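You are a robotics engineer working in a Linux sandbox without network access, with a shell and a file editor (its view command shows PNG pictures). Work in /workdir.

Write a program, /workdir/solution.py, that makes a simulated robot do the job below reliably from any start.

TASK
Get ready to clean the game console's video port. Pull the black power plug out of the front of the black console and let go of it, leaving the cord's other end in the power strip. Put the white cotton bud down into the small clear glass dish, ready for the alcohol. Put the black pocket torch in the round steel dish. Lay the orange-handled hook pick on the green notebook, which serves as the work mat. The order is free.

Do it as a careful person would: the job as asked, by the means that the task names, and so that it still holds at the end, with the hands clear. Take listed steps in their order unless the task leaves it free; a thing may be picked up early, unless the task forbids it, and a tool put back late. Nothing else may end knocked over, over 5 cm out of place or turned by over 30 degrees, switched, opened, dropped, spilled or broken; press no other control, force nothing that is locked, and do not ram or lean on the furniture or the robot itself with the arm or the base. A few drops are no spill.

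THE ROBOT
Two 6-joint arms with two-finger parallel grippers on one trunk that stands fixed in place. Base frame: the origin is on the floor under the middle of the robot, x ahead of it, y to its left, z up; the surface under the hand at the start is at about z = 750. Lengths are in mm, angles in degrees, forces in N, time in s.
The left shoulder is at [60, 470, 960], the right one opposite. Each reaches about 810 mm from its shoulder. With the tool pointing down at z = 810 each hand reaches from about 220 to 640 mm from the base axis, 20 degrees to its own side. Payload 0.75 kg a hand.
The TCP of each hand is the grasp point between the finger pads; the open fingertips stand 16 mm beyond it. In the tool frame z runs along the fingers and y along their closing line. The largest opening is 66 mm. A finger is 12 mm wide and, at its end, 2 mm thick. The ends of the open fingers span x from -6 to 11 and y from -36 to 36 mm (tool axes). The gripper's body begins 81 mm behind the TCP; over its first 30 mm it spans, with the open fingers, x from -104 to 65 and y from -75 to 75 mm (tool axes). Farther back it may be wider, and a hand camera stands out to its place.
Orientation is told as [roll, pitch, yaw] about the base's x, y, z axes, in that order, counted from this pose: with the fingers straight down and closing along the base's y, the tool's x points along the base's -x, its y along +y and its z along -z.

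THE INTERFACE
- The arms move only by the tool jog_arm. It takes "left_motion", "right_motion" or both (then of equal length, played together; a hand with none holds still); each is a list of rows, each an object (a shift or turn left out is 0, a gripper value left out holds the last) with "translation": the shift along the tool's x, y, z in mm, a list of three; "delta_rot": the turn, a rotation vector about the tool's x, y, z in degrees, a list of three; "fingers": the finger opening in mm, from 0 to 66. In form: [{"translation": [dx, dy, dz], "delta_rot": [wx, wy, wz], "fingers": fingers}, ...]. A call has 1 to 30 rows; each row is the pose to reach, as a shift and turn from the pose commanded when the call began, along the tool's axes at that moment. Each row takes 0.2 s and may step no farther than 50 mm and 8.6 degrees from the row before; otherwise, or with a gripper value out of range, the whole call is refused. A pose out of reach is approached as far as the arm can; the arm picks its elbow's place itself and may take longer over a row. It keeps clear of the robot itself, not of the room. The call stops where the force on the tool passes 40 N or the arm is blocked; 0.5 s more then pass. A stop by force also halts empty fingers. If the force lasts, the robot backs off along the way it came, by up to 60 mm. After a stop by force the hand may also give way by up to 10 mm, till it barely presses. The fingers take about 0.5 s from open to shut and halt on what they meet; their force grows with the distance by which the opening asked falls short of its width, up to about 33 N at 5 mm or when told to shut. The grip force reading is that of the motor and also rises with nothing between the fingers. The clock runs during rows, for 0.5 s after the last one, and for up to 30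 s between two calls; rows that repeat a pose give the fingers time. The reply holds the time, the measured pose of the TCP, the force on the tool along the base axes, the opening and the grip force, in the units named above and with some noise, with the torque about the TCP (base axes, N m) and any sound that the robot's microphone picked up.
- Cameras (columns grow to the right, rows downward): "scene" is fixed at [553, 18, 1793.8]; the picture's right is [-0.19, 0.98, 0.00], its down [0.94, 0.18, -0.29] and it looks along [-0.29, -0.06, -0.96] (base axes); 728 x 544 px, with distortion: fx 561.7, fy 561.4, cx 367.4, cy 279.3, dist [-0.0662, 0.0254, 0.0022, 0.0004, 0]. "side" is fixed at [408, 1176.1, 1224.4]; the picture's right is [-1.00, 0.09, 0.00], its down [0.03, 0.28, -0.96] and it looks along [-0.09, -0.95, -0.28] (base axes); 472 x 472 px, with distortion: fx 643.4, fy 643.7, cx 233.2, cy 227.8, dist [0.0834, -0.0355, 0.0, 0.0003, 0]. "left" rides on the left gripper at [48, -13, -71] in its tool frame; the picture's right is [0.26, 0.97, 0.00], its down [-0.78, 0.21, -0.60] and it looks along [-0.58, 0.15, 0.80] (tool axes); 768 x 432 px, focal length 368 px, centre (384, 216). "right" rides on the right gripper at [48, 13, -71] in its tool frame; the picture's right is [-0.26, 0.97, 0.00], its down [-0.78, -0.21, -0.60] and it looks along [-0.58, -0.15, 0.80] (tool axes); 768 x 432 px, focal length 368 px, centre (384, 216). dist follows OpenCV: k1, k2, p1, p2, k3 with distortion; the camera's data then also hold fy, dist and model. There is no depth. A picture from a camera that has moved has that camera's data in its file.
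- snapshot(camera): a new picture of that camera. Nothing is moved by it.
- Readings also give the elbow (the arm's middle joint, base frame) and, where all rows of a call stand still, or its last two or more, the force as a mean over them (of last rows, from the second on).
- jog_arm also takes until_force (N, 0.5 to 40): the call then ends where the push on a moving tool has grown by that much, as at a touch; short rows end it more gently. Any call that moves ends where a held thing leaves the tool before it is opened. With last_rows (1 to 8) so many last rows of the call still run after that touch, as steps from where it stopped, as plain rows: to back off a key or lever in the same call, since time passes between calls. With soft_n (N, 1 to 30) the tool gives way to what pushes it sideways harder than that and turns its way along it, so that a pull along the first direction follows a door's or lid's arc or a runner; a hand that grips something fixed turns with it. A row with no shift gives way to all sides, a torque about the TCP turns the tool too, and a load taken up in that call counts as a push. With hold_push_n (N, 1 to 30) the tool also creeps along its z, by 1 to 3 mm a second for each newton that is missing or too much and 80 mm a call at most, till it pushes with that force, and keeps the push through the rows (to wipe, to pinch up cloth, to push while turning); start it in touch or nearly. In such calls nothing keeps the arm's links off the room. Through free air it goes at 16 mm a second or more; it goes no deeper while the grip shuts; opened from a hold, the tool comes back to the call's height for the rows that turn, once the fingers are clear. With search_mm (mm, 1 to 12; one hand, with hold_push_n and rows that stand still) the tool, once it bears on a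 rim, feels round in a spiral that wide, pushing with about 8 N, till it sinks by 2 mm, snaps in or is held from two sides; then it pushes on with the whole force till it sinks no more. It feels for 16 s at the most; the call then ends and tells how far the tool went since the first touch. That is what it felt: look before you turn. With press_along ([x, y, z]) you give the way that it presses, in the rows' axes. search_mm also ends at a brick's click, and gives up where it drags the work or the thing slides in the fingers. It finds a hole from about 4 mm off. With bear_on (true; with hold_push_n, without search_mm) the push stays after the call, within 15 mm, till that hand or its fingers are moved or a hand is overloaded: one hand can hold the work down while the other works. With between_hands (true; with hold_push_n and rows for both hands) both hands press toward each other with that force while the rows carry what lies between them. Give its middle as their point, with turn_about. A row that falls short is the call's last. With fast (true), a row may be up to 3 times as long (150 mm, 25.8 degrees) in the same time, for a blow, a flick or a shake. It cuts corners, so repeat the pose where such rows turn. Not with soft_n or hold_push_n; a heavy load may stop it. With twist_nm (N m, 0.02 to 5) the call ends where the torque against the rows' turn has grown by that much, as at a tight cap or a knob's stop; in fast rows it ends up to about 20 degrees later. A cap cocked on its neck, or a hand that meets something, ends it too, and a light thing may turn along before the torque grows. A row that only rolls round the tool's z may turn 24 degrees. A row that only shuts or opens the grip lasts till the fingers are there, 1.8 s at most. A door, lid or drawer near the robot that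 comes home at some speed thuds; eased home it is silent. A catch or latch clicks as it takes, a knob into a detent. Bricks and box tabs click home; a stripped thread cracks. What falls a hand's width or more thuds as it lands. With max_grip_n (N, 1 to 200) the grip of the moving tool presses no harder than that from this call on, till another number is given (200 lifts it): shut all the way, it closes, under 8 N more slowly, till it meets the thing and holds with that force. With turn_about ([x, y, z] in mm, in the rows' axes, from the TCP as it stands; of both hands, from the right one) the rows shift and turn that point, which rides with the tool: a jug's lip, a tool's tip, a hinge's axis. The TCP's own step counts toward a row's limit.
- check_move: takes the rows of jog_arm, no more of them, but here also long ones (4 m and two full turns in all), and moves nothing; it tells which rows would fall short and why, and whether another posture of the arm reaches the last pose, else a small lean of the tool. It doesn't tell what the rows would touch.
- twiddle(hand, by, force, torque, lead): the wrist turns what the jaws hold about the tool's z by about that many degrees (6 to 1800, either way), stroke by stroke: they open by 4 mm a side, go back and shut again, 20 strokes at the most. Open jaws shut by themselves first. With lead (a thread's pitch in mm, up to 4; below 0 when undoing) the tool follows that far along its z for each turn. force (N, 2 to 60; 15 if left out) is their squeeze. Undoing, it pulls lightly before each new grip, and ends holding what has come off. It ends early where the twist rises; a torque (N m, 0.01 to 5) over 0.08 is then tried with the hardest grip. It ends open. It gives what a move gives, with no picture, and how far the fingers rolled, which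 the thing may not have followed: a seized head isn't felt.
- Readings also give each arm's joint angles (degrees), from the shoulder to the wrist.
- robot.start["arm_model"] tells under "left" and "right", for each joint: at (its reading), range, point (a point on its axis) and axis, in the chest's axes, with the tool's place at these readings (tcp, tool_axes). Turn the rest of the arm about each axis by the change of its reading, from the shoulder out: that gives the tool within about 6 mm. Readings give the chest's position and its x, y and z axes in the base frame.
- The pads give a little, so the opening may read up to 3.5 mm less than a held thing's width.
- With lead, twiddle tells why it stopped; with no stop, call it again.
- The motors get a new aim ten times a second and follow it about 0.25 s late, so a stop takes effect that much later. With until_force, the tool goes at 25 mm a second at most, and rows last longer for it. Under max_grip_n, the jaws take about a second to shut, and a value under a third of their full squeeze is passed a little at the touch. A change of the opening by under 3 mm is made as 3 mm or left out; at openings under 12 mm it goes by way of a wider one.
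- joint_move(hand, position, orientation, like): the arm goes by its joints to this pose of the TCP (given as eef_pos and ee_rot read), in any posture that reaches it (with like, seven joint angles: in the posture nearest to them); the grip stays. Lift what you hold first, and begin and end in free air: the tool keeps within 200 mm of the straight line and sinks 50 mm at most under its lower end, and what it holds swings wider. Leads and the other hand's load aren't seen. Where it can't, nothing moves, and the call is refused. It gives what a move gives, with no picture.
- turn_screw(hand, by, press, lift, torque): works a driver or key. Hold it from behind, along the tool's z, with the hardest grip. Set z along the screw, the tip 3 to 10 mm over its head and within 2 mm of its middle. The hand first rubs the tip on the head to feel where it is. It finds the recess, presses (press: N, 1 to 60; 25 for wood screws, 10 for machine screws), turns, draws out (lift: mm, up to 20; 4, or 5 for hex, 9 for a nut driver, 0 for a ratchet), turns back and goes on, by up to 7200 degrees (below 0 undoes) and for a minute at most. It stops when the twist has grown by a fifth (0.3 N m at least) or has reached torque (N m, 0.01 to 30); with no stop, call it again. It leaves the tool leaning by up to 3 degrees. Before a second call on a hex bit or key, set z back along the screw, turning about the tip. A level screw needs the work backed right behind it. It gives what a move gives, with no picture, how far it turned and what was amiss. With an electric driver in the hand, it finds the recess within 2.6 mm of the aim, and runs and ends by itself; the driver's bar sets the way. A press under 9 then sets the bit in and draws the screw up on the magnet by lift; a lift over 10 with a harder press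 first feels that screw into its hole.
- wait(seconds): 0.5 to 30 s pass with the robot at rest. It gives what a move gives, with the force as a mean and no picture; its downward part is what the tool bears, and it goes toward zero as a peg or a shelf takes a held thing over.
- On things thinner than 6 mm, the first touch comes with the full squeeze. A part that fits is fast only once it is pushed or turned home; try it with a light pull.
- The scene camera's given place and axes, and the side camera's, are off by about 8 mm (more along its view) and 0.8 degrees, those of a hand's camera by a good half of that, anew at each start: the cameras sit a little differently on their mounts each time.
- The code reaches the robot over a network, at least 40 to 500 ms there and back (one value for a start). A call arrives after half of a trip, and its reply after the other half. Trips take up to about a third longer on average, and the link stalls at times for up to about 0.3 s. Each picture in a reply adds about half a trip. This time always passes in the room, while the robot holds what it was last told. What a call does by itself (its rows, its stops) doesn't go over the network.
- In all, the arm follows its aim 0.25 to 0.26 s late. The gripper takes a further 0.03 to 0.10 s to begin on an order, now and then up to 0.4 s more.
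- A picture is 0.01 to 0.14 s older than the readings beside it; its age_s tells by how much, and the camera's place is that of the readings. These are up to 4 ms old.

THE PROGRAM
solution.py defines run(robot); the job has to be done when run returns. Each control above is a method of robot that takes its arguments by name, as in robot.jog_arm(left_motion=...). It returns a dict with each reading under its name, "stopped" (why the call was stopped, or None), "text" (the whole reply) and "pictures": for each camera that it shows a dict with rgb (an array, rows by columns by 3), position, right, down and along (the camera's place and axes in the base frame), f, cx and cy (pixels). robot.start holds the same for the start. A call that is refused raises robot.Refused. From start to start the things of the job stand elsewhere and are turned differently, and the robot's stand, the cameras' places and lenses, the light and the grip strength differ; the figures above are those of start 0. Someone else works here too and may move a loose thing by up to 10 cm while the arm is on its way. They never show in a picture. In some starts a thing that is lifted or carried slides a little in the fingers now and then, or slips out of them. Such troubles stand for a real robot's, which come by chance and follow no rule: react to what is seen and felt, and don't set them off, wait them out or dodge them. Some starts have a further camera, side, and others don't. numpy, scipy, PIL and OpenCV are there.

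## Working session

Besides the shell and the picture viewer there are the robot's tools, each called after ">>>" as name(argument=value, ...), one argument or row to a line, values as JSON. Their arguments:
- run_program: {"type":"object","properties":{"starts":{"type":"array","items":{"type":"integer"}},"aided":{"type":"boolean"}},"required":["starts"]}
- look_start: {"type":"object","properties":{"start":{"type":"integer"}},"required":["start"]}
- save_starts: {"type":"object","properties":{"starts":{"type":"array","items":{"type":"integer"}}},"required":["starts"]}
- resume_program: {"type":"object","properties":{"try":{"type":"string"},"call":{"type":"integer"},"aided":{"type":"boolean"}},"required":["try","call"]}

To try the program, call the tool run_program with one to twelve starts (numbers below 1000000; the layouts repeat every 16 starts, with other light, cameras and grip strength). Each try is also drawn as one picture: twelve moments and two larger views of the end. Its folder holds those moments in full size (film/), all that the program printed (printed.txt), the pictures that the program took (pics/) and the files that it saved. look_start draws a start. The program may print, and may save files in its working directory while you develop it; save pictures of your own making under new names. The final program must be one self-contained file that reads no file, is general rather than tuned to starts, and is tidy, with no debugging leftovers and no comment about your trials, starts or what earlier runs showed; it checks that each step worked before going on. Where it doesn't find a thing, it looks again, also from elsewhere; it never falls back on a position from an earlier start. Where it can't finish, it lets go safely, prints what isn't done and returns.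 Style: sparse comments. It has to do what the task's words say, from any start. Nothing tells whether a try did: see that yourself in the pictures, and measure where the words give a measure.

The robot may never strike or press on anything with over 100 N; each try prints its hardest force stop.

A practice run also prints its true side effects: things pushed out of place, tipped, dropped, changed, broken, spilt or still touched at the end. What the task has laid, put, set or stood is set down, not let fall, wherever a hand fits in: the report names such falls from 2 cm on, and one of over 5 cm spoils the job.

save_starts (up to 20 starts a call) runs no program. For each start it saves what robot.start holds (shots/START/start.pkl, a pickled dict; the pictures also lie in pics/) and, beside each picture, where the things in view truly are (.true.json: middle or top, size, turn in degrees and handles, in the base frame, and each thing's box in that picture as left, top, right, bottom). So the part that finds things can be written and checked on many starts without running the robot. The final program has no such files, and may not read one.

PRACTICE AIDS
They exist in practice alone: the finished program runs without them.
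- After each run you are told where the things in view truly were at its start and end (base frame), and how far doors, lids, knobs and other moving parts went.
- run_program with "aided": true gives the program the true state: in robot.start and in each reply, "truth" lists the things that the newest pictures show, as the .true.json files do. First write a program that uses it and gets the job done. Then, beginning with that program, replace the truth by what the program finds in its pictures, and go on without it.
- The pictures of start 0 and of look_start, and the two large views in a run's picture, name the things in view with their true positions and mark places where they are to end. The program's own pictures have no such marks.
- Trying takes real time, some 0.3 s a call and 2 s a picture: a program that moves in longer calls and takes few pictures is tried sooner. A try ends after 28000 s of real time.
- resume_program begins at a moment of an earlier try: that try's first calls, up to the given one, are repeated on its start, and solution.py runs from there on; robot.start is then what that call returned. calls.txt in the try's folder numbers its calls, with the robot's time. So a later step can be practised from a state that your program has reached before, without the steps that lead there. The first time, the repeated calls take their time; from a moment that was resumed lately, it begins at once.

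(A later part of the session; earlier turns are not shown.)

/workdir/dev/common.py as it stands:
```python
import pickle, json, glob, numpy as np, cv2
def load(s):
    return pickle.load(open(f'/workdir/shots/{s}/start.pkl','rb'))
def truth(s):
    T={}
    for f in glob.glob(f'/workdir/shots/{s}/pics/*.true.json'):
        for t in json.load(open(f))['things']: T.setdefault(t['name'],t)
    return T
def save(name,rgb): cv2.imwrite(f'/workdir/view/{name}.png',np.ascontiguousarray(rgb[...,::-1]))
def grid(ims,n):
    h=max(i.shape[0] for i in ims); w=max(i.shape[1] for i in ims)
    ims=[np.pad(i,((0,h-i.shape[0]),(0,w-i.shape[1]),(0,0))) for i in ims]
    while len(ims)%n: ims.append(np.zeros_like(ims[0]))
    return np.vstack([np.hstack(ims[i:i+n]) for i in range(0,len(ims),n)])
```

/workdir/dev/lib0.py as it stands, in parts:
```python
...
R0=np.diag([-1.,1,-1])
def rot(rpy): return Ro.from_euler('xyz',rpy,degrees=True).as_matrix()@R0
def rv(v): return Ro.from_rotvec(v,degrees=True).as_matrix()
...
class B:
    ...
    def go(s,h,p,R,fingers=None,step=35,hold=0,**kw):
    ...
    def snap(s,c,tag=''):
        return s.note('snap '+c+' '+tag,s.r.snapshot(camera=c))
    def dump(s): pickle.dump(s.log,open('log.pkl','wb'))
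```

```bash
cd /workdir; ls -R runs/002_start0 | head -70; head -c 9000 runs/002_start0/printed.txt; cat runs/002_start0/calls.txt | head -8 | cut -c1-300
```

```text
runs/002_start0:
calls.txt
film
film.png
log.pkl
pics
printed.txt
solution.py

runs/002_start0/film:
00_0s.png
01_3s.png
02_3s.png
03_8s.png
04_16s.png
05_22s.png
06_22s.png
07_28s.png
08_34s.png
09_39s.png
10_39s.png
11_43s.png

runs/002_start0/pics:
000_left.json
000_left.png
000_right.json
000_right.png
000_scene.json
000_scene.png
000_side.json
000_side.png
002_scene.json
002_scene.png
004_right.json
004_right.png
006_right.json
006_right.png
009_right.json
009_right.png
012_right.json
012_right.png
015_right.json
015_right.png
017_right.json
017_right.png
023_right.json
023_right.png
025_right.json
025_right.png
028_right.json
028_right.png
030_right.json
030_right.png
041_right.json
041_right.png
['stopped', 'text', 'time_s', 'left_eef_pos', 'left_ee_rot', 'left_wrist_force', 'left_ft_torque', 'left_finger_gap', 'left_gripper_force', 'left_joint angles', 'left_elbow', 'right_eef_pos', 'right_ee_rot', 'right_wrist_force', 'right_ft_torque', 'right_finger_gap', 'right_gripper_force', 'right_joint angles', 'right_elbow', 'chest position', 'chest axes', 'truth', 'pictures', 'arm_model']
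['Refused', '__class__', '__copy__', '__deepcopy__', '__delattr__', '__dict__', '__dir__', '__doc__', '__eq__', '__firstlineno__', '__format__', '__ge__', '__getattr__', '__getattribute__', '__getstate__', '__gt__', '__hash__', '__init__', '__init_subclass__', '__le__', '__lt__', '__module__', '__ne__', '__new__', '__reduce__', '__reduce_ex__', '__repr__', '__setattr__', '__sizeof__', '__static_attributes__', '__str__', '__subclasshook__', '__weakref__', '_answer', '_n', 'start']
left t 2.8 cmd [ 330.  420. 1050.] err [ 3.8 -2.2 -3.7] rot [-0.6  0.9 -0.1] F [13.1, -2.5, 2.2] gap 66.0 0.1 None []
time_s: 2.8
left_eef_pos: [333.8, 417.8, 1046.3]
left_ee_rot: [-0.6, 0.9, -0.1]
left_wrist_force: [13.1, -2.5, 2.2]
left_ft_torque: [0.0, -0.27, 0.08]
left_finger_gap: 66.0
left_gripper_force: 0.1
left_joint angles: [10.3, -14.6, 0.0, 108.3, 0.7, 87.1, 10.1]
left_elbow: [42.0, 473.0, 1265.1]
right_eef_pos: [429.7, -386.8, 1082.8]
right_ee_rot: [-0.1, 0.5, 0.1]
right_wrist_force: [-5.0, -1.0, -3.6]
right_ft_torque: [0.06, -0.2, 0.0]
right_finger_gap: 66.0
right_gripper_force: 0.0
right_joint angles: [12.7, 4.4, 0.0, 80.2, 0.0, 95.9, 12.5]
right_elbow: [140.1, -452.1, 1255.0]
left joints allow a turn about the tool's z of: [180.0, -160.0]
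chest position: [-0.2, 0.1, 960.0]
chest axes: [[1.0, 0.0, 0.0], [0.0, 1.0, 0.0], [0.0, 0.0, 1.0]]
['stopped', 'text', 'time_s', 'left_eef_pos', 'left_ee_rot', 'left_wrist_force', 'left_ft_torque', 'left_finger_gap', 'left_gripper_force', 'left_joint angles', 'left_elbow', 'right_eef_pos', 'right_ee_rot', 'right_wrist_force', 'right_ft_torque', 'right_finger_gap', 'right_gripper_force', 'right_joint angles', 'right_elbow', "left joints allow a turn about the tool's z of", 'chest position', 'chest axes', 'truth', 'pictures']
taken
['stopped', 'text', 'taken', 'truth', 'pictures']
right t 5.5 cmd [377. -92. 950.] err [-1.2 -4.1 -0.9] rot [-0.7 -0.1 -0.1] F [-12.0, -14.7, -3.1] gap 66.0 0.1 None []
right t 6.8 cmd [377. -92. 870.] err [ 1.2 -0.7  4. ] rot [-0.1 -0.7 -0.1] F [3.1, 2.6, 5.6] gap 66.0 0.0 None []
right t 8.0 cmd [387. -82. 830.] err [-1.7 -3.2  0.8] rot [-0.8 -0.1 -0.2] F [-12.3, -13.9, 2.6] gap 66.0 0.1 None []
right t 9.7 cmd [ 431. -220.  860.] err [ -1.   -1.9 -10.8] rot [-1.3  0.9 -0.2] F [15.4, 10.2, -3.4] gap 66.0 0.0 None []
right t 12.8 cmd [ 431. -220.  830.] err [3.1 0.6 6.1] rot [-0.  -0.6 -0.3] F [1.9, 2.3, 5.3] gap 66.0 0.0 None []
right t 16.4 cmd [537. -98. 859.] err [ 0.6 -3.4  0.5] rot [-0.4 -0.1  0. ] F [-15.5, -15.8, 0.9] gap 66.0 0.0 None []
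right t 17.7 cmd [562. -98. 814.] err [ 3.4 -1.7  6.3] rot [ 0.1 -0.3 -0.2] F [1.8, 2.9, 4.7] gap 66.0 0.1 None []
right t 19.6 cmd [507. -98. 879.] err [ 1.7 -0.7  1.1] rot [-0.5 -0.9 -0. ] F [-25.9, -20.4, -1.8] gap 66.0 0.0 None []
right t 22.2 cmd [ 450. -430.  870.] err [ 0.2  1.1 -7.8] rot [-0.2  1.2  0.2] F [17.2, 2.1, -2.9] gap 66.0 0.1 None []
right t 23.2 cmd [ 450. -430.  800.] err [3.8 1.2 7.9] rot [ 0.1 -0.7  0.2] F [4.3, -0.9, 5.2] gap 66.0 0.0 None []
right t 24.6 cmd [ 450. -430.  800.] err [3.1 1.5 5.7] rot [ 0.1 -0.7  0.2] F [2.3, -0.8, 5.7] gap 66.0 0.1 None []
right t 26.3 cmd [ 450. -430.  800.] err [3.2 1.6 5.2] rot [ 0.1 -0.9  0.3] F [3.0, 0.1, 5.6] gap 40.0 0.2 None []
right t 28.0 cmd [ 450. -430.  800.] err [2.4 1.5 4.8] rot [ 0.  -0.6  0.3] F [-3.4, -1.3, 3.5] gap 20.0 0.1 None []
right t 29.8 cmd [ 450. -430.  800.] err [2.2 1.5 4.5] rot [ 0.1 -0.5 -0.1] F [-1.9, -0.7, 4.6] gap 0.0 26.4 None []
right t 30.9 cmd [ 450. -430.  780.] err [3.2 2.  6.7] rot [ 0.1 -0.8 -0.1] F [3.6, 0.0, 6.3] gap 0.0 25.8 None []
right t 31.9 cmd [ 450. -430.  776.] err [2.1 1.8 5.3] rot [ 0.1 -0.5 -0.1] F [-1.9, 0.2, 5.4] gap 0.0 25.6 None []
right t 32.9 cmd [ 450. -430.  772.] err [2.5 1.6 5.4] rot [ 0.1 -0.5 -0.1] F [-2.2, -0.7, 5.2] gap 0.0 25.7 None []
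right t 33.9 cmd [ 450. -430.  768.] err [3.4 1.9 6.3] rot [ 0.1 -0.7 -0.1] F [1.9, 0.4, 5.5] gap 0.0 26.0 None []
right t 34.9 cmd [ 450. -430.  764.] err [3.1 1.8 5.4] rot [ 0.1 -0.6  0. ] F [-0.3, 0.4, 5.8] gap 0.0 25.7 None []
right t 35.9 cmd [ 450. -430.  760.] err [2.8 1.6 6.3] rot [ 0.1 -0.6  0. ] F [-1.6, 0.1, 7.9] gap 0.0 26.5 None []
right t 36.9 cmd [ 450. -430.  756.] err [ 3.   1.6 10.2] rot [ 0.1 -0.7  0. ] F [-3.5, -0.9, 17.2] gap 0.0 25.4 None []
right t 37.8 cmd [ 450. -430.  752.] err [ 3.1  1.5 14. ] rot [ 0.1 -0.7  0. ] F [-7.8, -0.9, 26.5] gap 0.0 25.7 None []
right t 38.8 cmd [ 450. -430.  748.] err [ 3.3  1.4 17.9] rot [ 0.1 -0.8  0. ] F [-12.3, -0.4, 35.3] gap 0.0 26.1 None []
right t 40.0 cmd [ 450. -430.  800.] err [ -4.8   0.5 -10.4] rot [-0.1  1.6 -0.1] F [-3.6, 0.4, -9.2] gap 0.0 26.3 None []
right t 41.5 cmd [ 450. -430.  740.] err [ 1.2  0.8 49.8] rot [ 0.1 -0.1 -0.1] F [3.1, -0.3, -1.1] gap 0.0 26.1 stopped in row 5 (right hand): the force on the tool changed by as much as was asked; the commanded pose now lies on the row's line, as far along as the tool got []
time_s: 41.5
left_eef_pos: [331.0, 420.1, 1047.6]
left_ee_rot: [-1.1, 0.5, -0.1]
left_wrist_force: [-3.3, -0.2, -3.1]
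left_ft_torque: [0.07, -0.2, 0.0]
left_finger_gap: 66.0
left_gripper_force: 0.0
left_joint angles: [9.6, -15.5, 0.0, 108.9, 1.2, 86.9, 9.4]
left_elbow: [37.8, 473.9, 1265.1]
right_eef_pos: [451.2, -429.2, 789.8]
right_ee_rot: [0.1, -0.1, -0.1]
right_wrist_force: [3.1, -0.3, -1.1]
right_ft_torque: [0.07, -0.33, -0.04]
right_finger_gap: 0.0
right_gripper_force: 26.1
right_joint angles: [5.9, 25.7, 0.0, 110.0, 0.1, 44.2, 5.9]
right_elbow: [243.0, -451.2, 1204.0]
right joints allow
right t 42.7 cmd [ 450. -430.  740.] err [ 1.1  0.8 49.8] rot [ 0.1 -0.1 -0.1] F [-1.6, 0.1, -1.1] gap 0.0 26.2 None []
1 2.8 s jog_arm
2 2.9 s snapshot
3 5.5 s jog_arm
4 5.6 s snapshot
5 6.8 s jog_arm
6 6.9 s snapshot
7 8.0 s jog_arm
8 8.0 s snapshot
```

```bash
cd /workdir/dev; cat >> common.py <<'E'
def runlog(r):
    return pickle.load(open(glob.glob(f'/workdir/runs/{r}*/log.pkl')[0],'rb'))
def pics(L):
    return [(tag,c,p,d) for tag,d in L for c,p in d.get('pictures',{}).items()]
E
python3 -c "
from common import *
P=pics(runlog('002'))
for i,(t,c,p,d) in enumerate(P): print(i,t,c)
save('a',grid([p[2]['rgb'] for p in P[5:11]],2))
save('b',grid([p[2]['rgb'] for p in P[11:15]],2))
"
```

```text
0 start scene
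1 start right
2 start left
3 start side
4 snap scene  scene
5 snap right glass right
6 snap right glass right
7 snap right glass right
8 snap right torch right
9 snap right plug right
10 snap right plug right
11 snap right f66 right
12 snap right f40 right
13 snap right f20 right
14 snap right f0 right
15 snap right touch right
```

View /workdir/view/a.png

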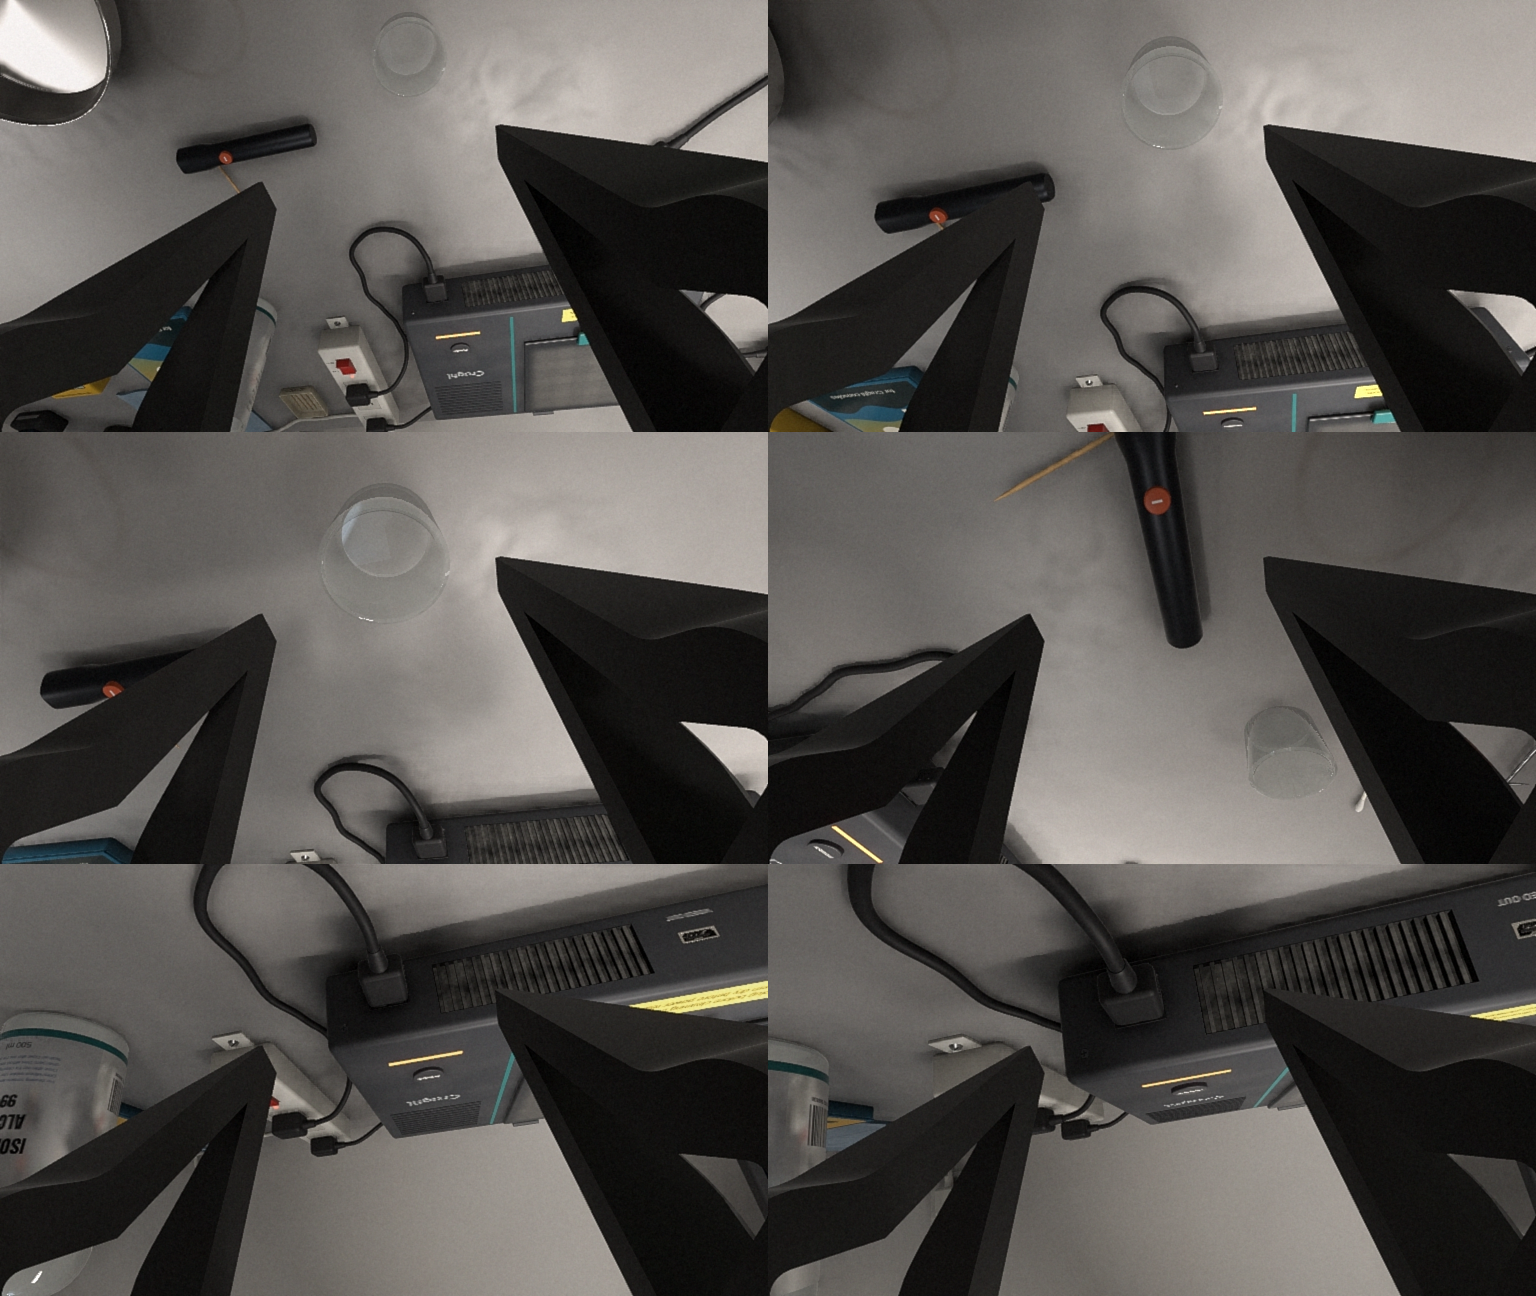

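View /workdir/view/b.png

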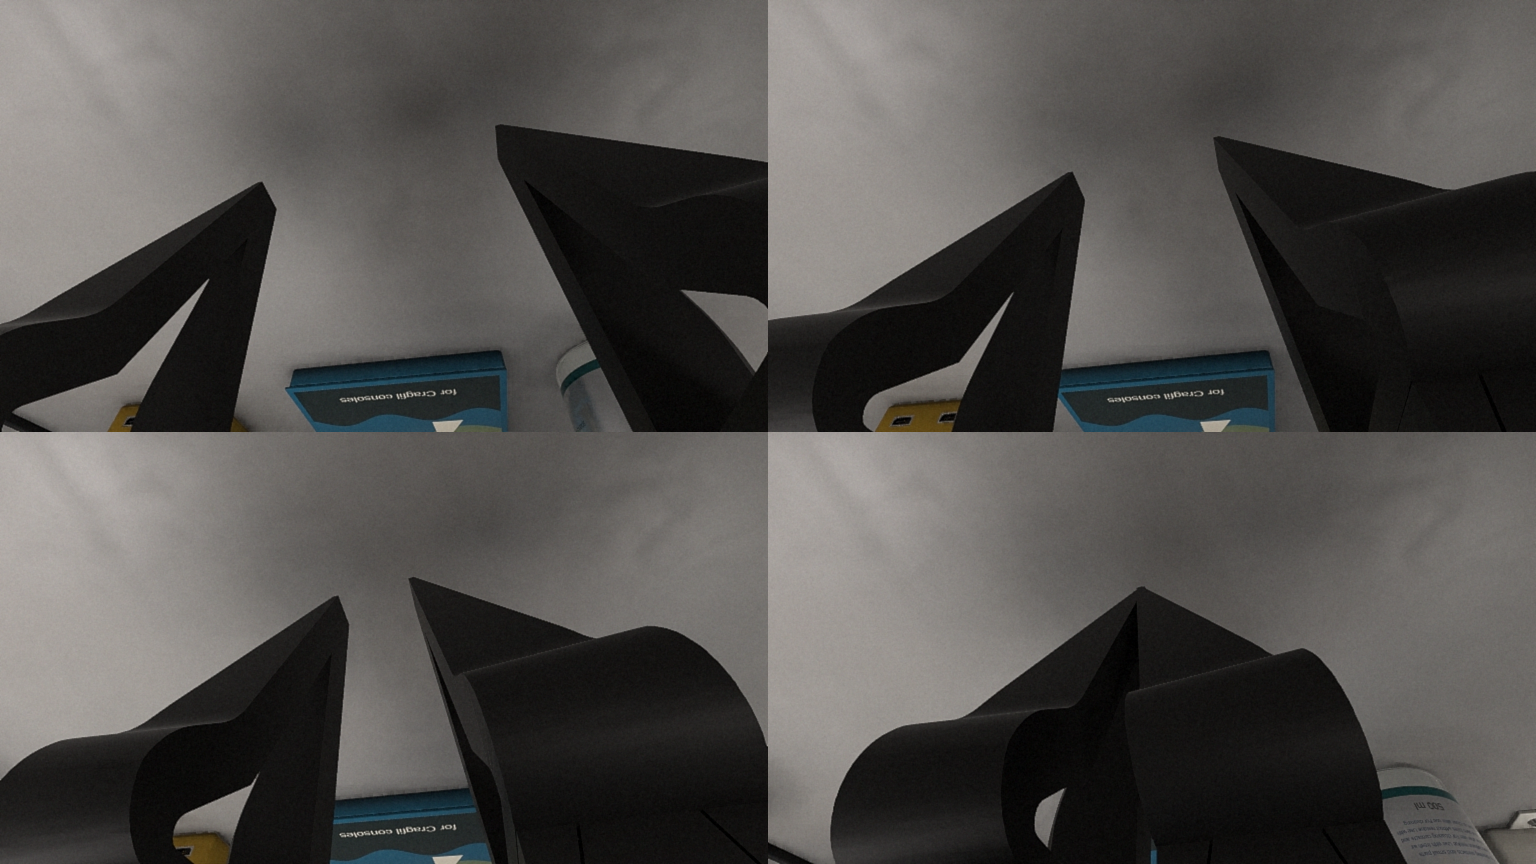

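```bash
cd /workdir; cat dev/lib0.py > solution.py; cat >> solution.py <<'E'
def run(robot):
    b=B(robot)
    try:
        b.go('left',[330,420,1050],R0)
        d=b.snap('scene'); T=dict(b.truth)
        c=lambda n:np.array(T[n]['centre'])
        t=c('pocket torch'); y=t[1]
        for p,r in [([300,y+60,1000],[0,0,0]),([300,y+120,1000],[0,0,0]),([300,y+60,1000],[0,0,0]),([380,y+60,1000],[0,0,0]),([300,y+60,1000],[0,0,0]),
                    ([300,y+60,920],[0,0,0]),([330,y+100,880],[0,0,0]),([330,y+100,920],[0,0,45]),([380,y+30,920],[0,0,90]),([380,y+60,920],[0,0,150]),([380,y+30,920],[0,0,90]),([380,y+60,920],[0,0,0]),
                    ([380,y+60,920],[0,0,-60]),([380,y+120,920],[0,0,-100]),([380,y+60,920],[0,0,0]),([400,y+60,950],[0,25,0]),([330,y+100,900],[0,-20,0]),([300,y+60,1000],[0,0,0])]:
            b.go('right',p,rot(r),hold=3); b.snap('right')
    finally: b.dump()
E
```

```text
(no output)
```

>>> run_program(
  starts=[0,7,11],
  aided=true,
)

```text
start 0: the program ran to its end; ended at 50 s after 38 calls; force stops 0; side effects: none; picture: runs/003_start0/film.png
truly, at the start (base frame, mm): console power plug middle [607.0, -98.0, 779.0], turned -90.0 degrees; cotton bud middle [327.0, -23.0, 752.0], turned -99.0 degrees; small glass dish middle [387.0, -82.0, 767.0], turned 152.0 degrees; pocket torch middle [431.0, -220.0, 760.0], turned -91.0 degrees; steel parts dish middle [298.0, -316.0, 771.0], turned 102.0 degrees; hook pick middle [233.0, -80.0, 758.0], turned 79.0 degrees; notebook middle [325.0, 236.0, 756.0], turned 155.0 degrees; bottle cap middle [635.0, -322.0, 937.0], turned -102.0 degrees; alcohol bottle middle [635.0, -322.0, 846.0], turned -102.0 degrees; torch button middle [430.0, -235.0, 770.0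], slid to -0.0 (shut 0.0, open 2.0); wooden toothpick middle [465.0, -253.0, 753.0], turned 13.0 degrees; console video plug middle [515.0, 97.0, 755.0], turned -140.0 degrees; blue case lid middle [695.0, -456.0, 763.0], turned to -0.0 degrees (shut 0.0, open 178.0); disc case middle [695.0, -455.0, 756.0], turned -90.0 degrees; tester switch middle [670.0, -607.0, 780.0], slid to 0.0 (shut 0.0, open 12.0); power strip switch middle [722.0, -225.0, 783.0], turned to 12.0 degrees (shut -12.0, open 12.0)
truly, at the end (base frame, mm): console power plug middle [607.0, -98.0, 779.0], turned -90.0 degrees; cotton bud middle [327.0, -23.0, 752.0], turned -99.0 degrees; small glass dish middle [387.0, -82.0, 767.0], turned 152.0 degrees; pocket torch middle [431.0, -220.0, 760.0], turned -91.0 degrees; steel parts dish middle [298.0, -316.0, 771.0], turned 102.0 degrees; hook pick middle [233.0, -80.0, 758.0], turned 79.0 degrees; notebook middle [325.0, 236.0, 756.0], turned 155.0 degrees; torch button middle [430.0, -235.0, 770.0], slid to -0.0 (shut 0.0, open 2.0); wooden toothpick middle [465.0, -253.0, 753.0], turned 13.0 degrees; right thumb stick middle [507.0, 491.0, 791.0], turned to 0.0 degrees (shut 0.0, open 20.0); number four button middle [482.0, 506.0, 779.0], slid to -0.0 (shut 0.0, open 2.0); number three button middle [482.0, 525.0, 779.0], slid to -0.0 (shut 0.0, open 2.0); right stick dome middle [507.0, 491.0, 778.0], turned to -0.0 degrees (shut 0.0, open 20.0); number two button middle [482.0, 544.0, 779.0], slid to -0.0 (shut 0.0, open 2.0); number one button middle [482.0, 563.0, 779.0], slid to -0.0 (shut 0.0, open 2.0); link button middle [506.0, 535.0, 779.0], slid to -0.0 (shut 0.0, open 2.0)
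truly, parts that move: torch button slides from 0 (shut) to 2 (open) mm: -0 at the start, -0 to -0 on the way, -0 at the end; blue case lid turns from 0 (shut) to 178 (open) degrees: -0 at the start, -0 to -0 on the way, -0 at the end; tester switch slides from 0 (shut) to 12 (open) mm: 0 at the start, 0 to 0 on the way, 0 at the end; power strip switch turns from -12 (shut) to 12 (open) degrees: 12 at the start, 12 to 12 on the way, 12 at the end; right thumb stick turns from 0 (shut) to 20 (open) degrees: 0 at the start, 0 to 0 on the way, 0 at the end; number four button slides from 0 (shut) to 2 (open) mm: -0 at the start, -0 to -0 on the way, -0 at the end; number three button slides from 0 (shut) to 2 (open) mm: -0 at the start, -0 to -0 on the way, -0 at the end; right stick dome turns from 0 (shut) to 20 (open) degrees: -0 at the start, -0 to -0 on the way, -0 at the end
left t 2.8 cmd [ 330.  420. 1050.] err [ 2.8 -2.1 -3.7] rot [-0.6  0.7 -0.3] F [12.9, -2.3, 3.3] gap 66.0 0.1 None []
right t 5.7 cmd [ 300. -160. 1000.] err [-2.3 -3.3 -0.7] rot [-0.6 -0.1  0.1] F [-8.0, -11.9, -3.7] gap 66.0 0.1 None []
right t 7.5 cmd [ 300. -100. 1000.] err [-1.6 -3.2 -2.7] rot [-0.4 -0.4  0.1] F [-8.9, -15.3, -5.7] gap 66.0 0.0 None []
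right t 9.2 cmd [ 300. -160. 1000.] err [ 0.1  1.4 -9. ] rot [-1.6  0.5 -0.1] F [9.8, 14.6, 3.2] gap 66.0 0.1 None []
right t 11.1 cmd [ 380. -160. 1000.] err [-1.3 -0.8  1. ] rot [-0.4 -0.4 -0. ] F [-13.9, -12.4, -6.1] gap 66.0 0.1 None []
right t 13.0 cmd [ 300. -160. 1000.] err [ 2.7  0.2 -9.3] rot [-1.5  0.5  0. ] F [10.4, 12.4, 2.5] gap 66.0 0.1 None []
right t 14.9 cmd [ 300. -160.  920.] err [3.1 0.1 3.6] rot [ 0.  -0.7  0. ] F [1.4, 2.1, 6.3] gap 66.0 0.1 None []
right t 16.6 cmd [ 330. -120.  880.] err [ 0.3 -4.2  0.5] rot [-0.7 -0.1 -0. ] F [-9.2, -12.4, 0.6] gap 66.0 0.2 None []
right t 19.4 cmd [ 330. -120.  920.] err [ -0.1  -3.7 -15.9] rot [-2.1  0.7 -0.5] F [-0.2, -0.8, -8.6] gap 66.0 0.1 None []
right t 22.3 cmd [ 380. -190.  920.] err [  0.9   0.1 -10.8] rot [-1.4  0.7 -0. ] F [13.6, 12.8, -0.5] gap 66.0 0.1 None []
right t 25.4 cmd [ 380. -160.  920.] err [-0.6 -2.4  1.3] rot [-0.3 -0.4 -0.4] F [-7.8, -8.2, 0.2] gap 66.0 0.1 None []
right t 28.5 cmd [ 380. -190.  920.] err [  0.9   0.4 -10.6] rot [-1.4  0.6  0.3] F [11.4, 12.0, -2.7] gap 66.0 0.1 None []
right t 32.4 cmd [ 380. -160.  920.] err [ 0.4 -1.9  1.8] rot [-0.4 -0.5  0.1] F [-10.4, -9.8, -1.2] gap 66.0 0.1 None []
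right t 35.6 cmd [ 380. -160.  920.] err [ 1.  -0.7  1.6] rot [-0.3 -0.5  0.4] F [-6.1, -5.1, -1.1] gap 66.0 0.1 None []
right t 38.1 cmd [ 380. -100.  920.] err [ 0.9 -2.7  0.8] rot [-0.7 -0.4  0.2] F [-11.4, -13.8, -1.9] gap 66.0 0.0 None []
right t 42.5 cmd [ 380. -160.  920.] err [ -0.5  -0.4 -11.2] rot [-1.5  0.8 -0.1] F [12.3, 13.8, -1.3] gap 66.0 0.1 None []
right t 44.6 cmd [ 400. -160.  950.] err [-0.3 -0.5  1.3] rot [-0.5 -0.5  0.2] F [-19.6, -13.2, -5.1] gap 66.0 0.1 None []
right t 47.3 cmd [ 330. -120.  900.] err [  1.9  -2.  -10.6] rot [-2.1  0.4 -0.1] F [8.7, 15.1, -2.9] gap 66.0 0.0 None []
right t 49.4 cmd [ 300. -160. 1000.] err [ -1.   -0.2 -12.9] rot [-2.2  0.6 -0.1] F [-0.8, 1.2, -8.1] gap 66.0 0.1 None []

start 7: the program ran to its end; ended at 55 s after 38 calls; force stops 0; side effects: none; picture: runs/003_start7/film.png
truly, at the start (base frame, mm): console power plug middle [657.0, -248.0, 779.0], turned -90.0 degrees; cotton bud middle [298.0, -165.0, 752.0], turned 23.0 degrees; small glass dish middle [485.0, -186.0, 767.0], turned -104.0 degrees; pocket torch middle [481.0, -370.0, 760.0], turned -91.0 degrees; steel parts dish middle [351.0, -372.0, 771.0], turned -101.0 degrees; hook pick middle [326.0, -240.0, 758.0], turned -168.0 degrees; notebook middle [404.0, 124.0, 756.0], turned 10.0 degrees; torch button middle [480.0, -385.0, 770.0], slid to -0.0 (shut 0.0, open 2.0); console video plug middle [565.0, -53.0, 755.0], turned -140.0 degrees; wooden toothpick middle [515.0, -403.0, 753.0], turned 13.0 degrees; bottle cap middle [685.0, -472.0, 937.0], turned -102.0 degrees; video lead middle [662.0, 101.0, 754.0]; alcohol bottle middle [685.0, -472.0, 846.0], turned -102.0 degrees; right thumb stick middle [557.0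, 341.0, 791.0], turned to 0.0 degrees (shut 0.0, open 20.0); right stick dome middle [557.0, 341.0, 778.0], turned to -0.0 degrees (shut 0.0, open 20.0); number four button middle [532.0, 356.0, 779.0], slid to -0.0 (shut 0.0, open 2.0)
truly, at the end (base frame, mm): console power plug middle [657.0, -248.0, 779.0], turned -90.0 degrees; cotton bud middle [298.0, -165.0, 752.0], turned 23.0 degrees; small glass dish middle [485.0, -186.0, 767.0], turned -104.0 degrees; pocket torch middle [481.0, -370.0, 760.0], turned -91.0 degrees; steel parts dish middle [351.0, -372.0, 771.0], turned -101.0 degrees; hook pick middle [326.0, -240.0, 758.0], turned -168.0 degrees; notebook middle [404.0, 124.0, 756.0], turned 10.0 degrees; torch button middle [480.0, -385.0, 770.0], slid to -0.0 (shut 0.0, open 2.0); wooden toothpick middle [515.0, -403.0, 753.0], turned 13.0 degrees; number one button middle [532.0, 413.0, 779.0], slid to -0.0 (shut 0.0, open 2.0); number two button middle [532.0, 394.0, 779.0], slid to -0.0 (shut 0.0, open 2.0); number three button middle [532.0, 375.0, 779.0], slid to -0.0 (shut 0.0, open 2.0); number four button middle [532.0, 356.0, 779.0], slid to -0.0 (shut 0.0, open 2.0); left thumb stick middle [557.0, 429.0, 791.0], turned to 0.0 degrees (shut 0.0, open 20.0); right thumb stick middle [557.0, 341.0, 791.0], turned to 0.0 degrees (shut 0.0, open 20.0); game controller middle [530.0, 385.0, 764.0], turned -90.0 degrees
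truly, parts that move: torch button slides from 0 (shut) to 2 (open) mm: -0 at the start, -0 to -0 on the way, -0 at the end; right thumb stick turns from 0 (shut) to 20 (open) degrees: 0 at the start, 0 to 0 on the way, 0 at the end; right stick dome turns from 0 (shut) to 20 (open) degrees: -0 at the start, -0 to -0 on the way, -0 at the end; number four button slides from 0 (shut) to 2 (open) mm: -0 at the start, -0 to -0 on the way, -0 at the end; number one button slides from 0 (shut) to 2 (open) mm: -0 at the start, -0 to -0 on the way, -0 at the end; number two button slides from 0 (shut) to 2 (open) mm: -0 at the start, -0 to -0 on the way, -0 at the end; number three button slides from 0 (shut) to 2 (open) mm: -0 at the start, -0 to -0 on the way, -0 at the end; left thumb stick turns from 0 (shut) to 20 (open) degrees: 0 at the start, 0 to 0 on the way, 0 at the end
left t 3.3 cmd [ 330.  420. 1050.] err [ 1.7  0.  -0.3] rot [-0.9  0.4  0.1] F [12.9, -2.7, 4.1] gap 66.0 0.1 None []
right t 5.5 cmd [ 300. -310. 1000.] err [-0.4  1.1  3.7] rot [ 0.2 -0.1  0.2] F [2.4, 1.0, 4.8] gap 66.0 0.1 None []
right t 7.6 cmd [ 300. -250. 1000.] err [-2.5 -0.6  1.2] rot [ 0.  -0.1  0.2] F [-6.9, -8.5, -5.8] gap 66.0 0.1 None []
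right t 9.7 cmd [ 300. -310. 1000.] err [ 2.2  1.4 -1.9] rot [-0.5  0.8  0.1] F [9.9, 8.0, 2.5] gap 66.0 0.1 None []
right t 11.9 cmd [ 380. -310. 1000.] err [-0.9  1.   0.2] rot [ 0.2 -0.1  0.1] F [-11.3, -5.6, -5.0] gap 66.0 0.1 None []
right t 14.2 cmd [ 300. -310. 1000.] err [ 2.8  0.9 -3.2] rot [-0.5  0.7  0. ] F [12.0, 5.9, 1.8] gap 66.0 0.0 None []
right t 16.5 cmd [ 300. -310.  920.] err [3.8 1.4 7.9] rot [ 0.2 -0.5  0. ] F [1.9, 1.5, 6.4] gap 66.0 0.1 None []
right t 18.5 cmd [ 330. -270.  880.] err [ 0.8 -1.6  1.1] rot [-0.3  0.1 -0.1] F [-8.7, -7.0, 1.7] gap 66.0 0.0 None []
right t 21.6 cmd [ 330. -270.  920.] err [-1.1 -2.7 -9.8] rot [-1.2  0.9 -0.1] F [-1.0, 0.0, -9.0] gap 66.0 0.1 None []
right t 24.6 cmd [ 380. -340.  920.] err [0.6 0.8 2.2] rot [-0.  -0.3 -0.2] F [-11.2, -3.9, -2.8] gap 66.0 0.1 None []
right t 28.1 cmd [ 380. -310.  920.] err [-1.5 -1.7  1.6] rot [-0.1 -0.2 -0.5] F [-10.0, -6.3, 0.3] gap 66.0 0.0 None []
right t 31.5 cmd [ 380. -340.  920.] err [ 0.2  1.1 -6.5] rot [-0.6  1.   0.5] F [12.6, 6.0, -0.8] gap 66.0 0.1 None []
right t 35.8 cmd [ 380. -310.  920.] err [-1.5 -1.4  1.1] rot [-0.1  0.   0. ] F [-11.7, -6.4, -2.8] gap 66.0 0.1 None []
right t 39.2 cmd [ 380. -310.  920.] err [-1.4 -0.2  1.6] rot [-0.1 -0.1  0.4] F [-5.9, -2.8, 2.1] gap 66.0 0.2 None []
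right t 42.1 cmd [ 380. -250.  920.] err [-0.5 -2.4  0.4] rot [-0.2 -0.1  0.1] F [-4.7, -4.1, 2.5] gap 66.0 0.1 None []
right t 46.8 cmd [ 380. -310.  920.] err [-0.4  0.9 -6.4] rot [-0.6  1.3 -0.2] F [12.7, 7.7, -1.7] gap 66.0 0.0 None []
right t 49.2 cmd [ 400. -310.  950.] err [-0.2  1.2  0.5] rot [-0.4 -0.4  0.2] F [-15.6, -4.8, -2.6] gap 66.0 0.0 None []
right t 52.3 cmd [ 330. -270.  900.] err [ 1.2  0.  -5.1] rot [-1.1  0.5 -0.1] F [10.5, 9.2, -1.5] gap 66.0 0.0 None []
right t 54.8 cmd [ 300. -310. 1000.] err [-0.8 -0.9 -6.4] rot [-0.9  0.6  0. ] F [1.2, 1.7, -9.1] gap 66.0 0.0 None []

start 11: the program ran to its end; ended at 52 s after 38 calls; force stops 0; side effects: none; picture: runs/003_start11/film.png
truly, at the start (base frame, mm): console power plug middle [607.0, -248.0, 779.0], turned -90.0 degrees; cotton bud middle [436.0, -72.0, 752.0], turned -142.0 degrees; small glass dish middle [343.0, -267.0, 767.0], turned -109.0 degrees; pocket torch middle [431.0, -370.0, 760.0], turned -91.0 degrees; steel parts dish middle [297.0, -427.0, 771.0], turned -172.0 degrees; hook pick middle [261.0, -123.0, 758.0], turned 167.0 degrees; notebook middle [334.0, 147.0, 756.0], turned -89.0 degrees; console video plug middle [515.0, -53.0, 755.0], turned -140.0 degrees; bottle cap middle [635.0, -472.0, 937.0], turned -102.0 degrees; torch button middle [430.0, -385.0, 770.0], slid to -0.0 (shut 0.0, open 2.0); wooden toothpick middle [465.0, -402.0, 753.0], turned 13.0 degrees; video lead middle [612.0, 102.0, 754.0]; alcohol bottle middle [635.0, -472.0, 846.0], turned -102.0 degrees; right thumb stick middle [507.0, 341.0, 791.0], turned to 0.0 degrees (shut 0.0, open 20.0); console power button middle [672.0, -234.0, 807.0], slid to -0.0 (shut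 0.0, open 2.0); right stick dome middle [507.0, 341.0, 778.0], turned to -0.0 degrees (shut 0.0, open 20.0)
truly, at the end (base frame, mm): console power plug middle [607.0, -248.0, 779.0], turned -90.0 degrees; cotton bud middle [436.0, -72.0, 752.0], turned -142.0 degrees; small glass dish middle [343.0, -267.0, 767.0], turned -109.0 degrees; pocket torch middle [431.0, -370.0, 760.0], turned -91.0 degrees; steel parts dish middle [297.0, -427.0, 771.0], turned -172.0 degrees; hook pick middle [261.0, -123.0, 758.0], turned 167.0 degrees; notebook middle [334.0, 147.0, 756.0], turned -89.0 degrees; torch button middle [430.0, -385.0, 770.0], slid to -0.0 (shut 0.0, open 2.0); wooden toothpick middle [465.0, -402.0, 753.0], turned 13.0 degrees; number one button middle [482.0, 413.0, 779.0], slid to -0.0 (shut 0.0, open 2.0); number two button middle [482.0, 394.0, 779.0], slid to -0.0 (shut 0.0, open 2.0); left thumb stick middle [507.0, 429.0, 791.0], turned to 0.0 degrees (shut 0.0, open 20.0); number three button middle [482.0, 375.0, 779.0], slid to -0.0 (shut 0.0, open 2.0); number four button middle [482.0, 356.0, 779.0], slid to -0.0 (shut 0.0, open 2.0); right thumb stick middle [507.0, 341.0, 791.0], turned to 0.0 degrees (shut 0.0, open 20.0); left stick dome middle [507.0, 429.0, 778.0], turned to -0.0 degrees (shut 0.0, open 20.0)
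truly, parts that move: torch button slides from 0 (shut) to 2 (open) mm: -0 at the start, -0 to -0 on the way, -0 at the end; right thumb stick turns from 0 (shut) to 20 (open) degrees: 0 at the start, 0 to 0 on the way, 0 at the end; console power button slides from 0 (shut) to 2 (open) mm: -0 at the start, -0 to -0 on the way, -0 at the end; right stick dome turns from 0 (shut) to 20 (open) degrees: -0 at the start, -0 to -0 on the way, -0 at the end; number one button slides from 0 (shut) to 2 (open) mm: -0 at the start, -0 to -0 on the way, -0 at the end; number two button slides from 0 (shut) to 2 (open) mm: -0 at the start, -0 to -0 on the way, -0 at the end; left thumb stick turns from 0 (shut) to 20 (open) degrees: 0 at the start, 0 to 0 on the way, 0 at the end; number three button slides from 0 (shut) to 2 (open) mm: -0 at the start, -0 to -0 on the way, -0 at the end
left t 3.3 cmd [ 330.  420. 1050.] err [ 3.3 -0.4 -5.6] rot [-1.   0.5 -0.3] F [13.3, -2.2, 3.2] gap 66.0 0.0 None []
right t 5.9 cmd [ 300. -310. 1000.] err [ 1.4 -0.6  3.3] rot [-0.1 -0.8  0.1] F [0.9, 0.9, 6.3] gap 66.0 0.0 None []
right t 7.8 cmd [ 300. -250. 1000.] err [ 0.1 -4.3 -2.5] rot [-0.5 -0.3  0.1] F [-9.4, -10.0, -6.7] gap 66.0 0.0 None []
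right t 9.6 cmd [ 300. -310. 1000.] err [ 2.1  1.1 -5.3] rot [-1.   0.5  0.1] F [11.5, 8.9, 2.8] gap 66.0 0.0 None []
right t 11.6 cmd [ 380. -310. 1000.] err [-1.5  0.4  0.7] rot [-0.4 -0.2  0.1] F [-12.7, -5.8, -6.2] gap 66.0 0.0 None []
right t 13.6 cmd [ 300. -310. 1000.] err [ 0.8  2.3 -5.8] rot [-1.   0.5  0.1] F [12.9, 6.5, 3.9] gap 66.0 0.0 None []
right t 15.7 cmd [ 300. -310.  920.] err [ 1.5 -0.4  2.8] rot [-0.1 -0.7  0.1] F [0.8, 2.7, 6.7] gap 66.0 0.0 None []
right t 17.5 cmd [ 330. -270.  880.] err [-1.4 -4.8  0.4] rot [-0.6  0.1  0.1] F [-9.3, -7.9, 1.0] gap 66.0 0.1 None []
right t 20.3 cmd [ 330. -270.  920.] err [-2.4 -4.3 -9.9] rot [-1.3  0.8 -0.1] F [-0.8, -1.3, -10.0] gap 66.0 0.1 None []
right t 23.2 cmd [ 380. -340.  920.] err [-1.7 -1.2  0.8] rot [-0.4 -0.2  0. ] F [-13.7, -4.2, -2.5] gap 66.0 0.0 None []
right t 26.4 cmd [ 380. -310.  920.] err [-0.6 -3.   0.3] rot [-0.2 -0.2 -0.3] F [-12.6, -6.4, -2.8] gap 66.0 0.1 None []
right t 29.6 cmd [ 380. -340.  920.] err [ 0.1  0.3 -6. ] rot [-0.6  0.8  0.4] F [11.6, 5.8, -2.7] gap 66.0 0.0 None []
right t 33.7 cmd [ 380. -310.  920.] err [-1.1 -4.   0.5] rot [-0.5 -0.1  0.1] F [-11.6, -7.9, -2.4] gap 66.0 0.1 None []
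right t 36.9 cmd [ 380. -310.  920.] err [-1.2 -1.6  0.1] rot [-0.5 -0.2  0.2] F [-4.7, -2.7, 2.1] gap 66.0 0.2 None []
right t 39.5 cmd [ 380. -250.  920.] err [-0.5 -4.1 -0.4] rot [-0.7 -0.3  0. ] F [-11.9, -9.8, -1.3] gap 66.0 0.1 None []
right t 44.0 cmd [ 380. -310.  920.] err [ 0.8  0.5 -7.3] rot [-1.   0.6  0.1] F [11.8, 7.5, -3.0] gap 66.0 0.0 None []
right t 46.2 cmd [ 400. -310.  950.] err [-2.5 -0.8  0.1] rot [-0.4 -0.2  0.3] F [-16.8, -6.2, -3.5] gap 66.0 0.0 None []
right t 49.0 cmd [ 330. -270.  900.] err [ 1.4 -3.7 -5.3] rot [-1.3  0.6  0. ] F [11.2, 9.6, -1.7] gap 66.0 0.1 None []
right t 51.3 cmd [ 300. -310. 1000.] err [-1.7  0.  -8.5] rot [-1.3  0.6  0.2] F [0.1, 0.9, -9.5] gap 66.0 0.0 None []
```

```bash
cd /workdir/dev; cat > pnp.py <<'E'
from common import *
from lib0 import rot,rv,logr
from scipy.optimize import least_squares
def ring(r,z,n=48):
    a=np.linspace(0,2*np.pi,n,endpoint=False); return np.c_[r*np.cos(a),r*np.sin(a),np.full(n,z)]
def model(t):
    n=t['name']; c=np.array(t['centre']); 
    Rz=rv([0,0,t.get('yaw',0)])
    if n=='steel parts dish': V=np.r_[ring(75,21),ring(66,-21)]
    elif n=='small glass dish': V=np.r_[ring(23.3,17),ring(22,-17)]
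    elif n=='bottle cap': V=np.r_[ring(15,9),ring(15,-9)]
    elif n=='notebook': return None
    elif n=='cotton bud':
        if t['tilt']>3: return None
        S=np.r_[np.eye(3),-np.eye(3)]*2.4; V=np.r_[S+[35.5,0,0.5],S-[35.5,0,-0.5]]
    elif n=='torch button': V=np.r_[ring(4.2,1.5),ring(4.2,-1.5)]
    elif n=='console power button': V=np.r_[ring(9,1.5),ring(9,-1.5)]
    elif n=='power strip switch': V=np.array([[x,y,z] for x in(-13,13) for y in(-9,9) for z in(-3,3)])
    elif n=='wooden toothpick': V=np.array([[32,0,-2],[-32,0,2.]])*[1,1,0]+[0,0,-1.5]
    elif 'button' in n or 'switch' in n: V=np.r_[ring(5,1),ring(5,-1)]
    elif n=='console power plug': V=np.array([[x,y,z] for x in(-11,11) for y in(-12,14) for z in(-7,7)]+[[x,-25,z] for x in(-4,4) for z in(-4,4)]); return None
    else: return None
    return V@Rz.T+c
def camR(c): return np.array([c['right'],c['down'],c['along']]).T
def pnp(c,things,verbose=False):
    h,w=c['rgb'].shape[:2]; R=camR(c); U,_,Vt=np.linalg.svd(R); R=U@Vt; t=np.array(c['position'])
    M=[(model(x),np.array(x['box'],float),x['name']) for x in things if 'box' in x]
    M=[m for m in M if m[0] is not None and m[1][0]>0 and m[1][1]>0 and m[1][2]<w-1 and m[1][3]<h-1]
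    def res(x):
        Rx=rv(x[:3])@R; out=[]
        for V,b,n in M:
            q=(V-t-x[3:])@Rx; u=q[:,:2]/q[:,2:]*c['f']+[c['cx'],c['cy']]
            e=np.r_[u.min(0),u.max(0)]-b
            out+=list((e[:2]+e[2:])/2)+list((e[2:]-e[:2])*0.3)
        return np.r_[out,x[:3]/20,x[3:]/40]
    r=least_squares(res,np.zeros(6),loss='soft_l1')
    cov=np.linalg.inv(r.jac.T@r.jac)
    if verbose: print([m[2] for m in M],r.fun.round(1))
    return r.x,np.sqrt(np.diag(cov))*0.7,len(M),np.sqrt(np.mean(r.fun**2)),rv(r.x[:3])@R,t+r.x[3:]
if __name__=='__main__':
    np.set_printoptions(suppress=True,linewidth=200,precision=1)
    for run in('003_start0','003_start7','003_start11'):
        L=runlog(run); print(run)
        for tag,d in L:
            if 'right_eef_pos' in d: last=d
            if tag.startswith('snap right'):
                c=d['pictures']['right']; x,sd,n,rms,R,t=pnp(c,d['truth'])
                p=np.array(last['right_eef_pos']); dt=rv(x[:3])@(p-c['position'])+t-p
                Rt=rot(last['right_ee_rot'])
                if sd[:3].max()<1.2: print(p.round(),np.round(last['right_ee_rot']),'dR',x[:3],'tool',Rt.T@x[:3],'dTCP',dt,'sd %.1f %.1f'%(sd[:3].max(),sd[3:].max()),n,'%.1f'%rms)
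E
python3 pnp.py; python3 -c "
from common import *
L=runlog('003_start7'); print([(t['name'],t.get('box')) for t in L[4][1]['truth']])"
```

```text
003_start0
003_start7
003_start11
[('console power plug', None), ('cotton bud', None), ('small glass dish', None), ('pocket torch', None), ('steel parts dish', None), ('hook pick', None), ('notebook', None), ('torch button', None), ('number one button', None), ('number two button', None), ('wooden toothpick', None), ('number three button', None), ('number four button', None), ('left thumb stick', None), ('right thumb stick', None), ('game controller', None)]
```

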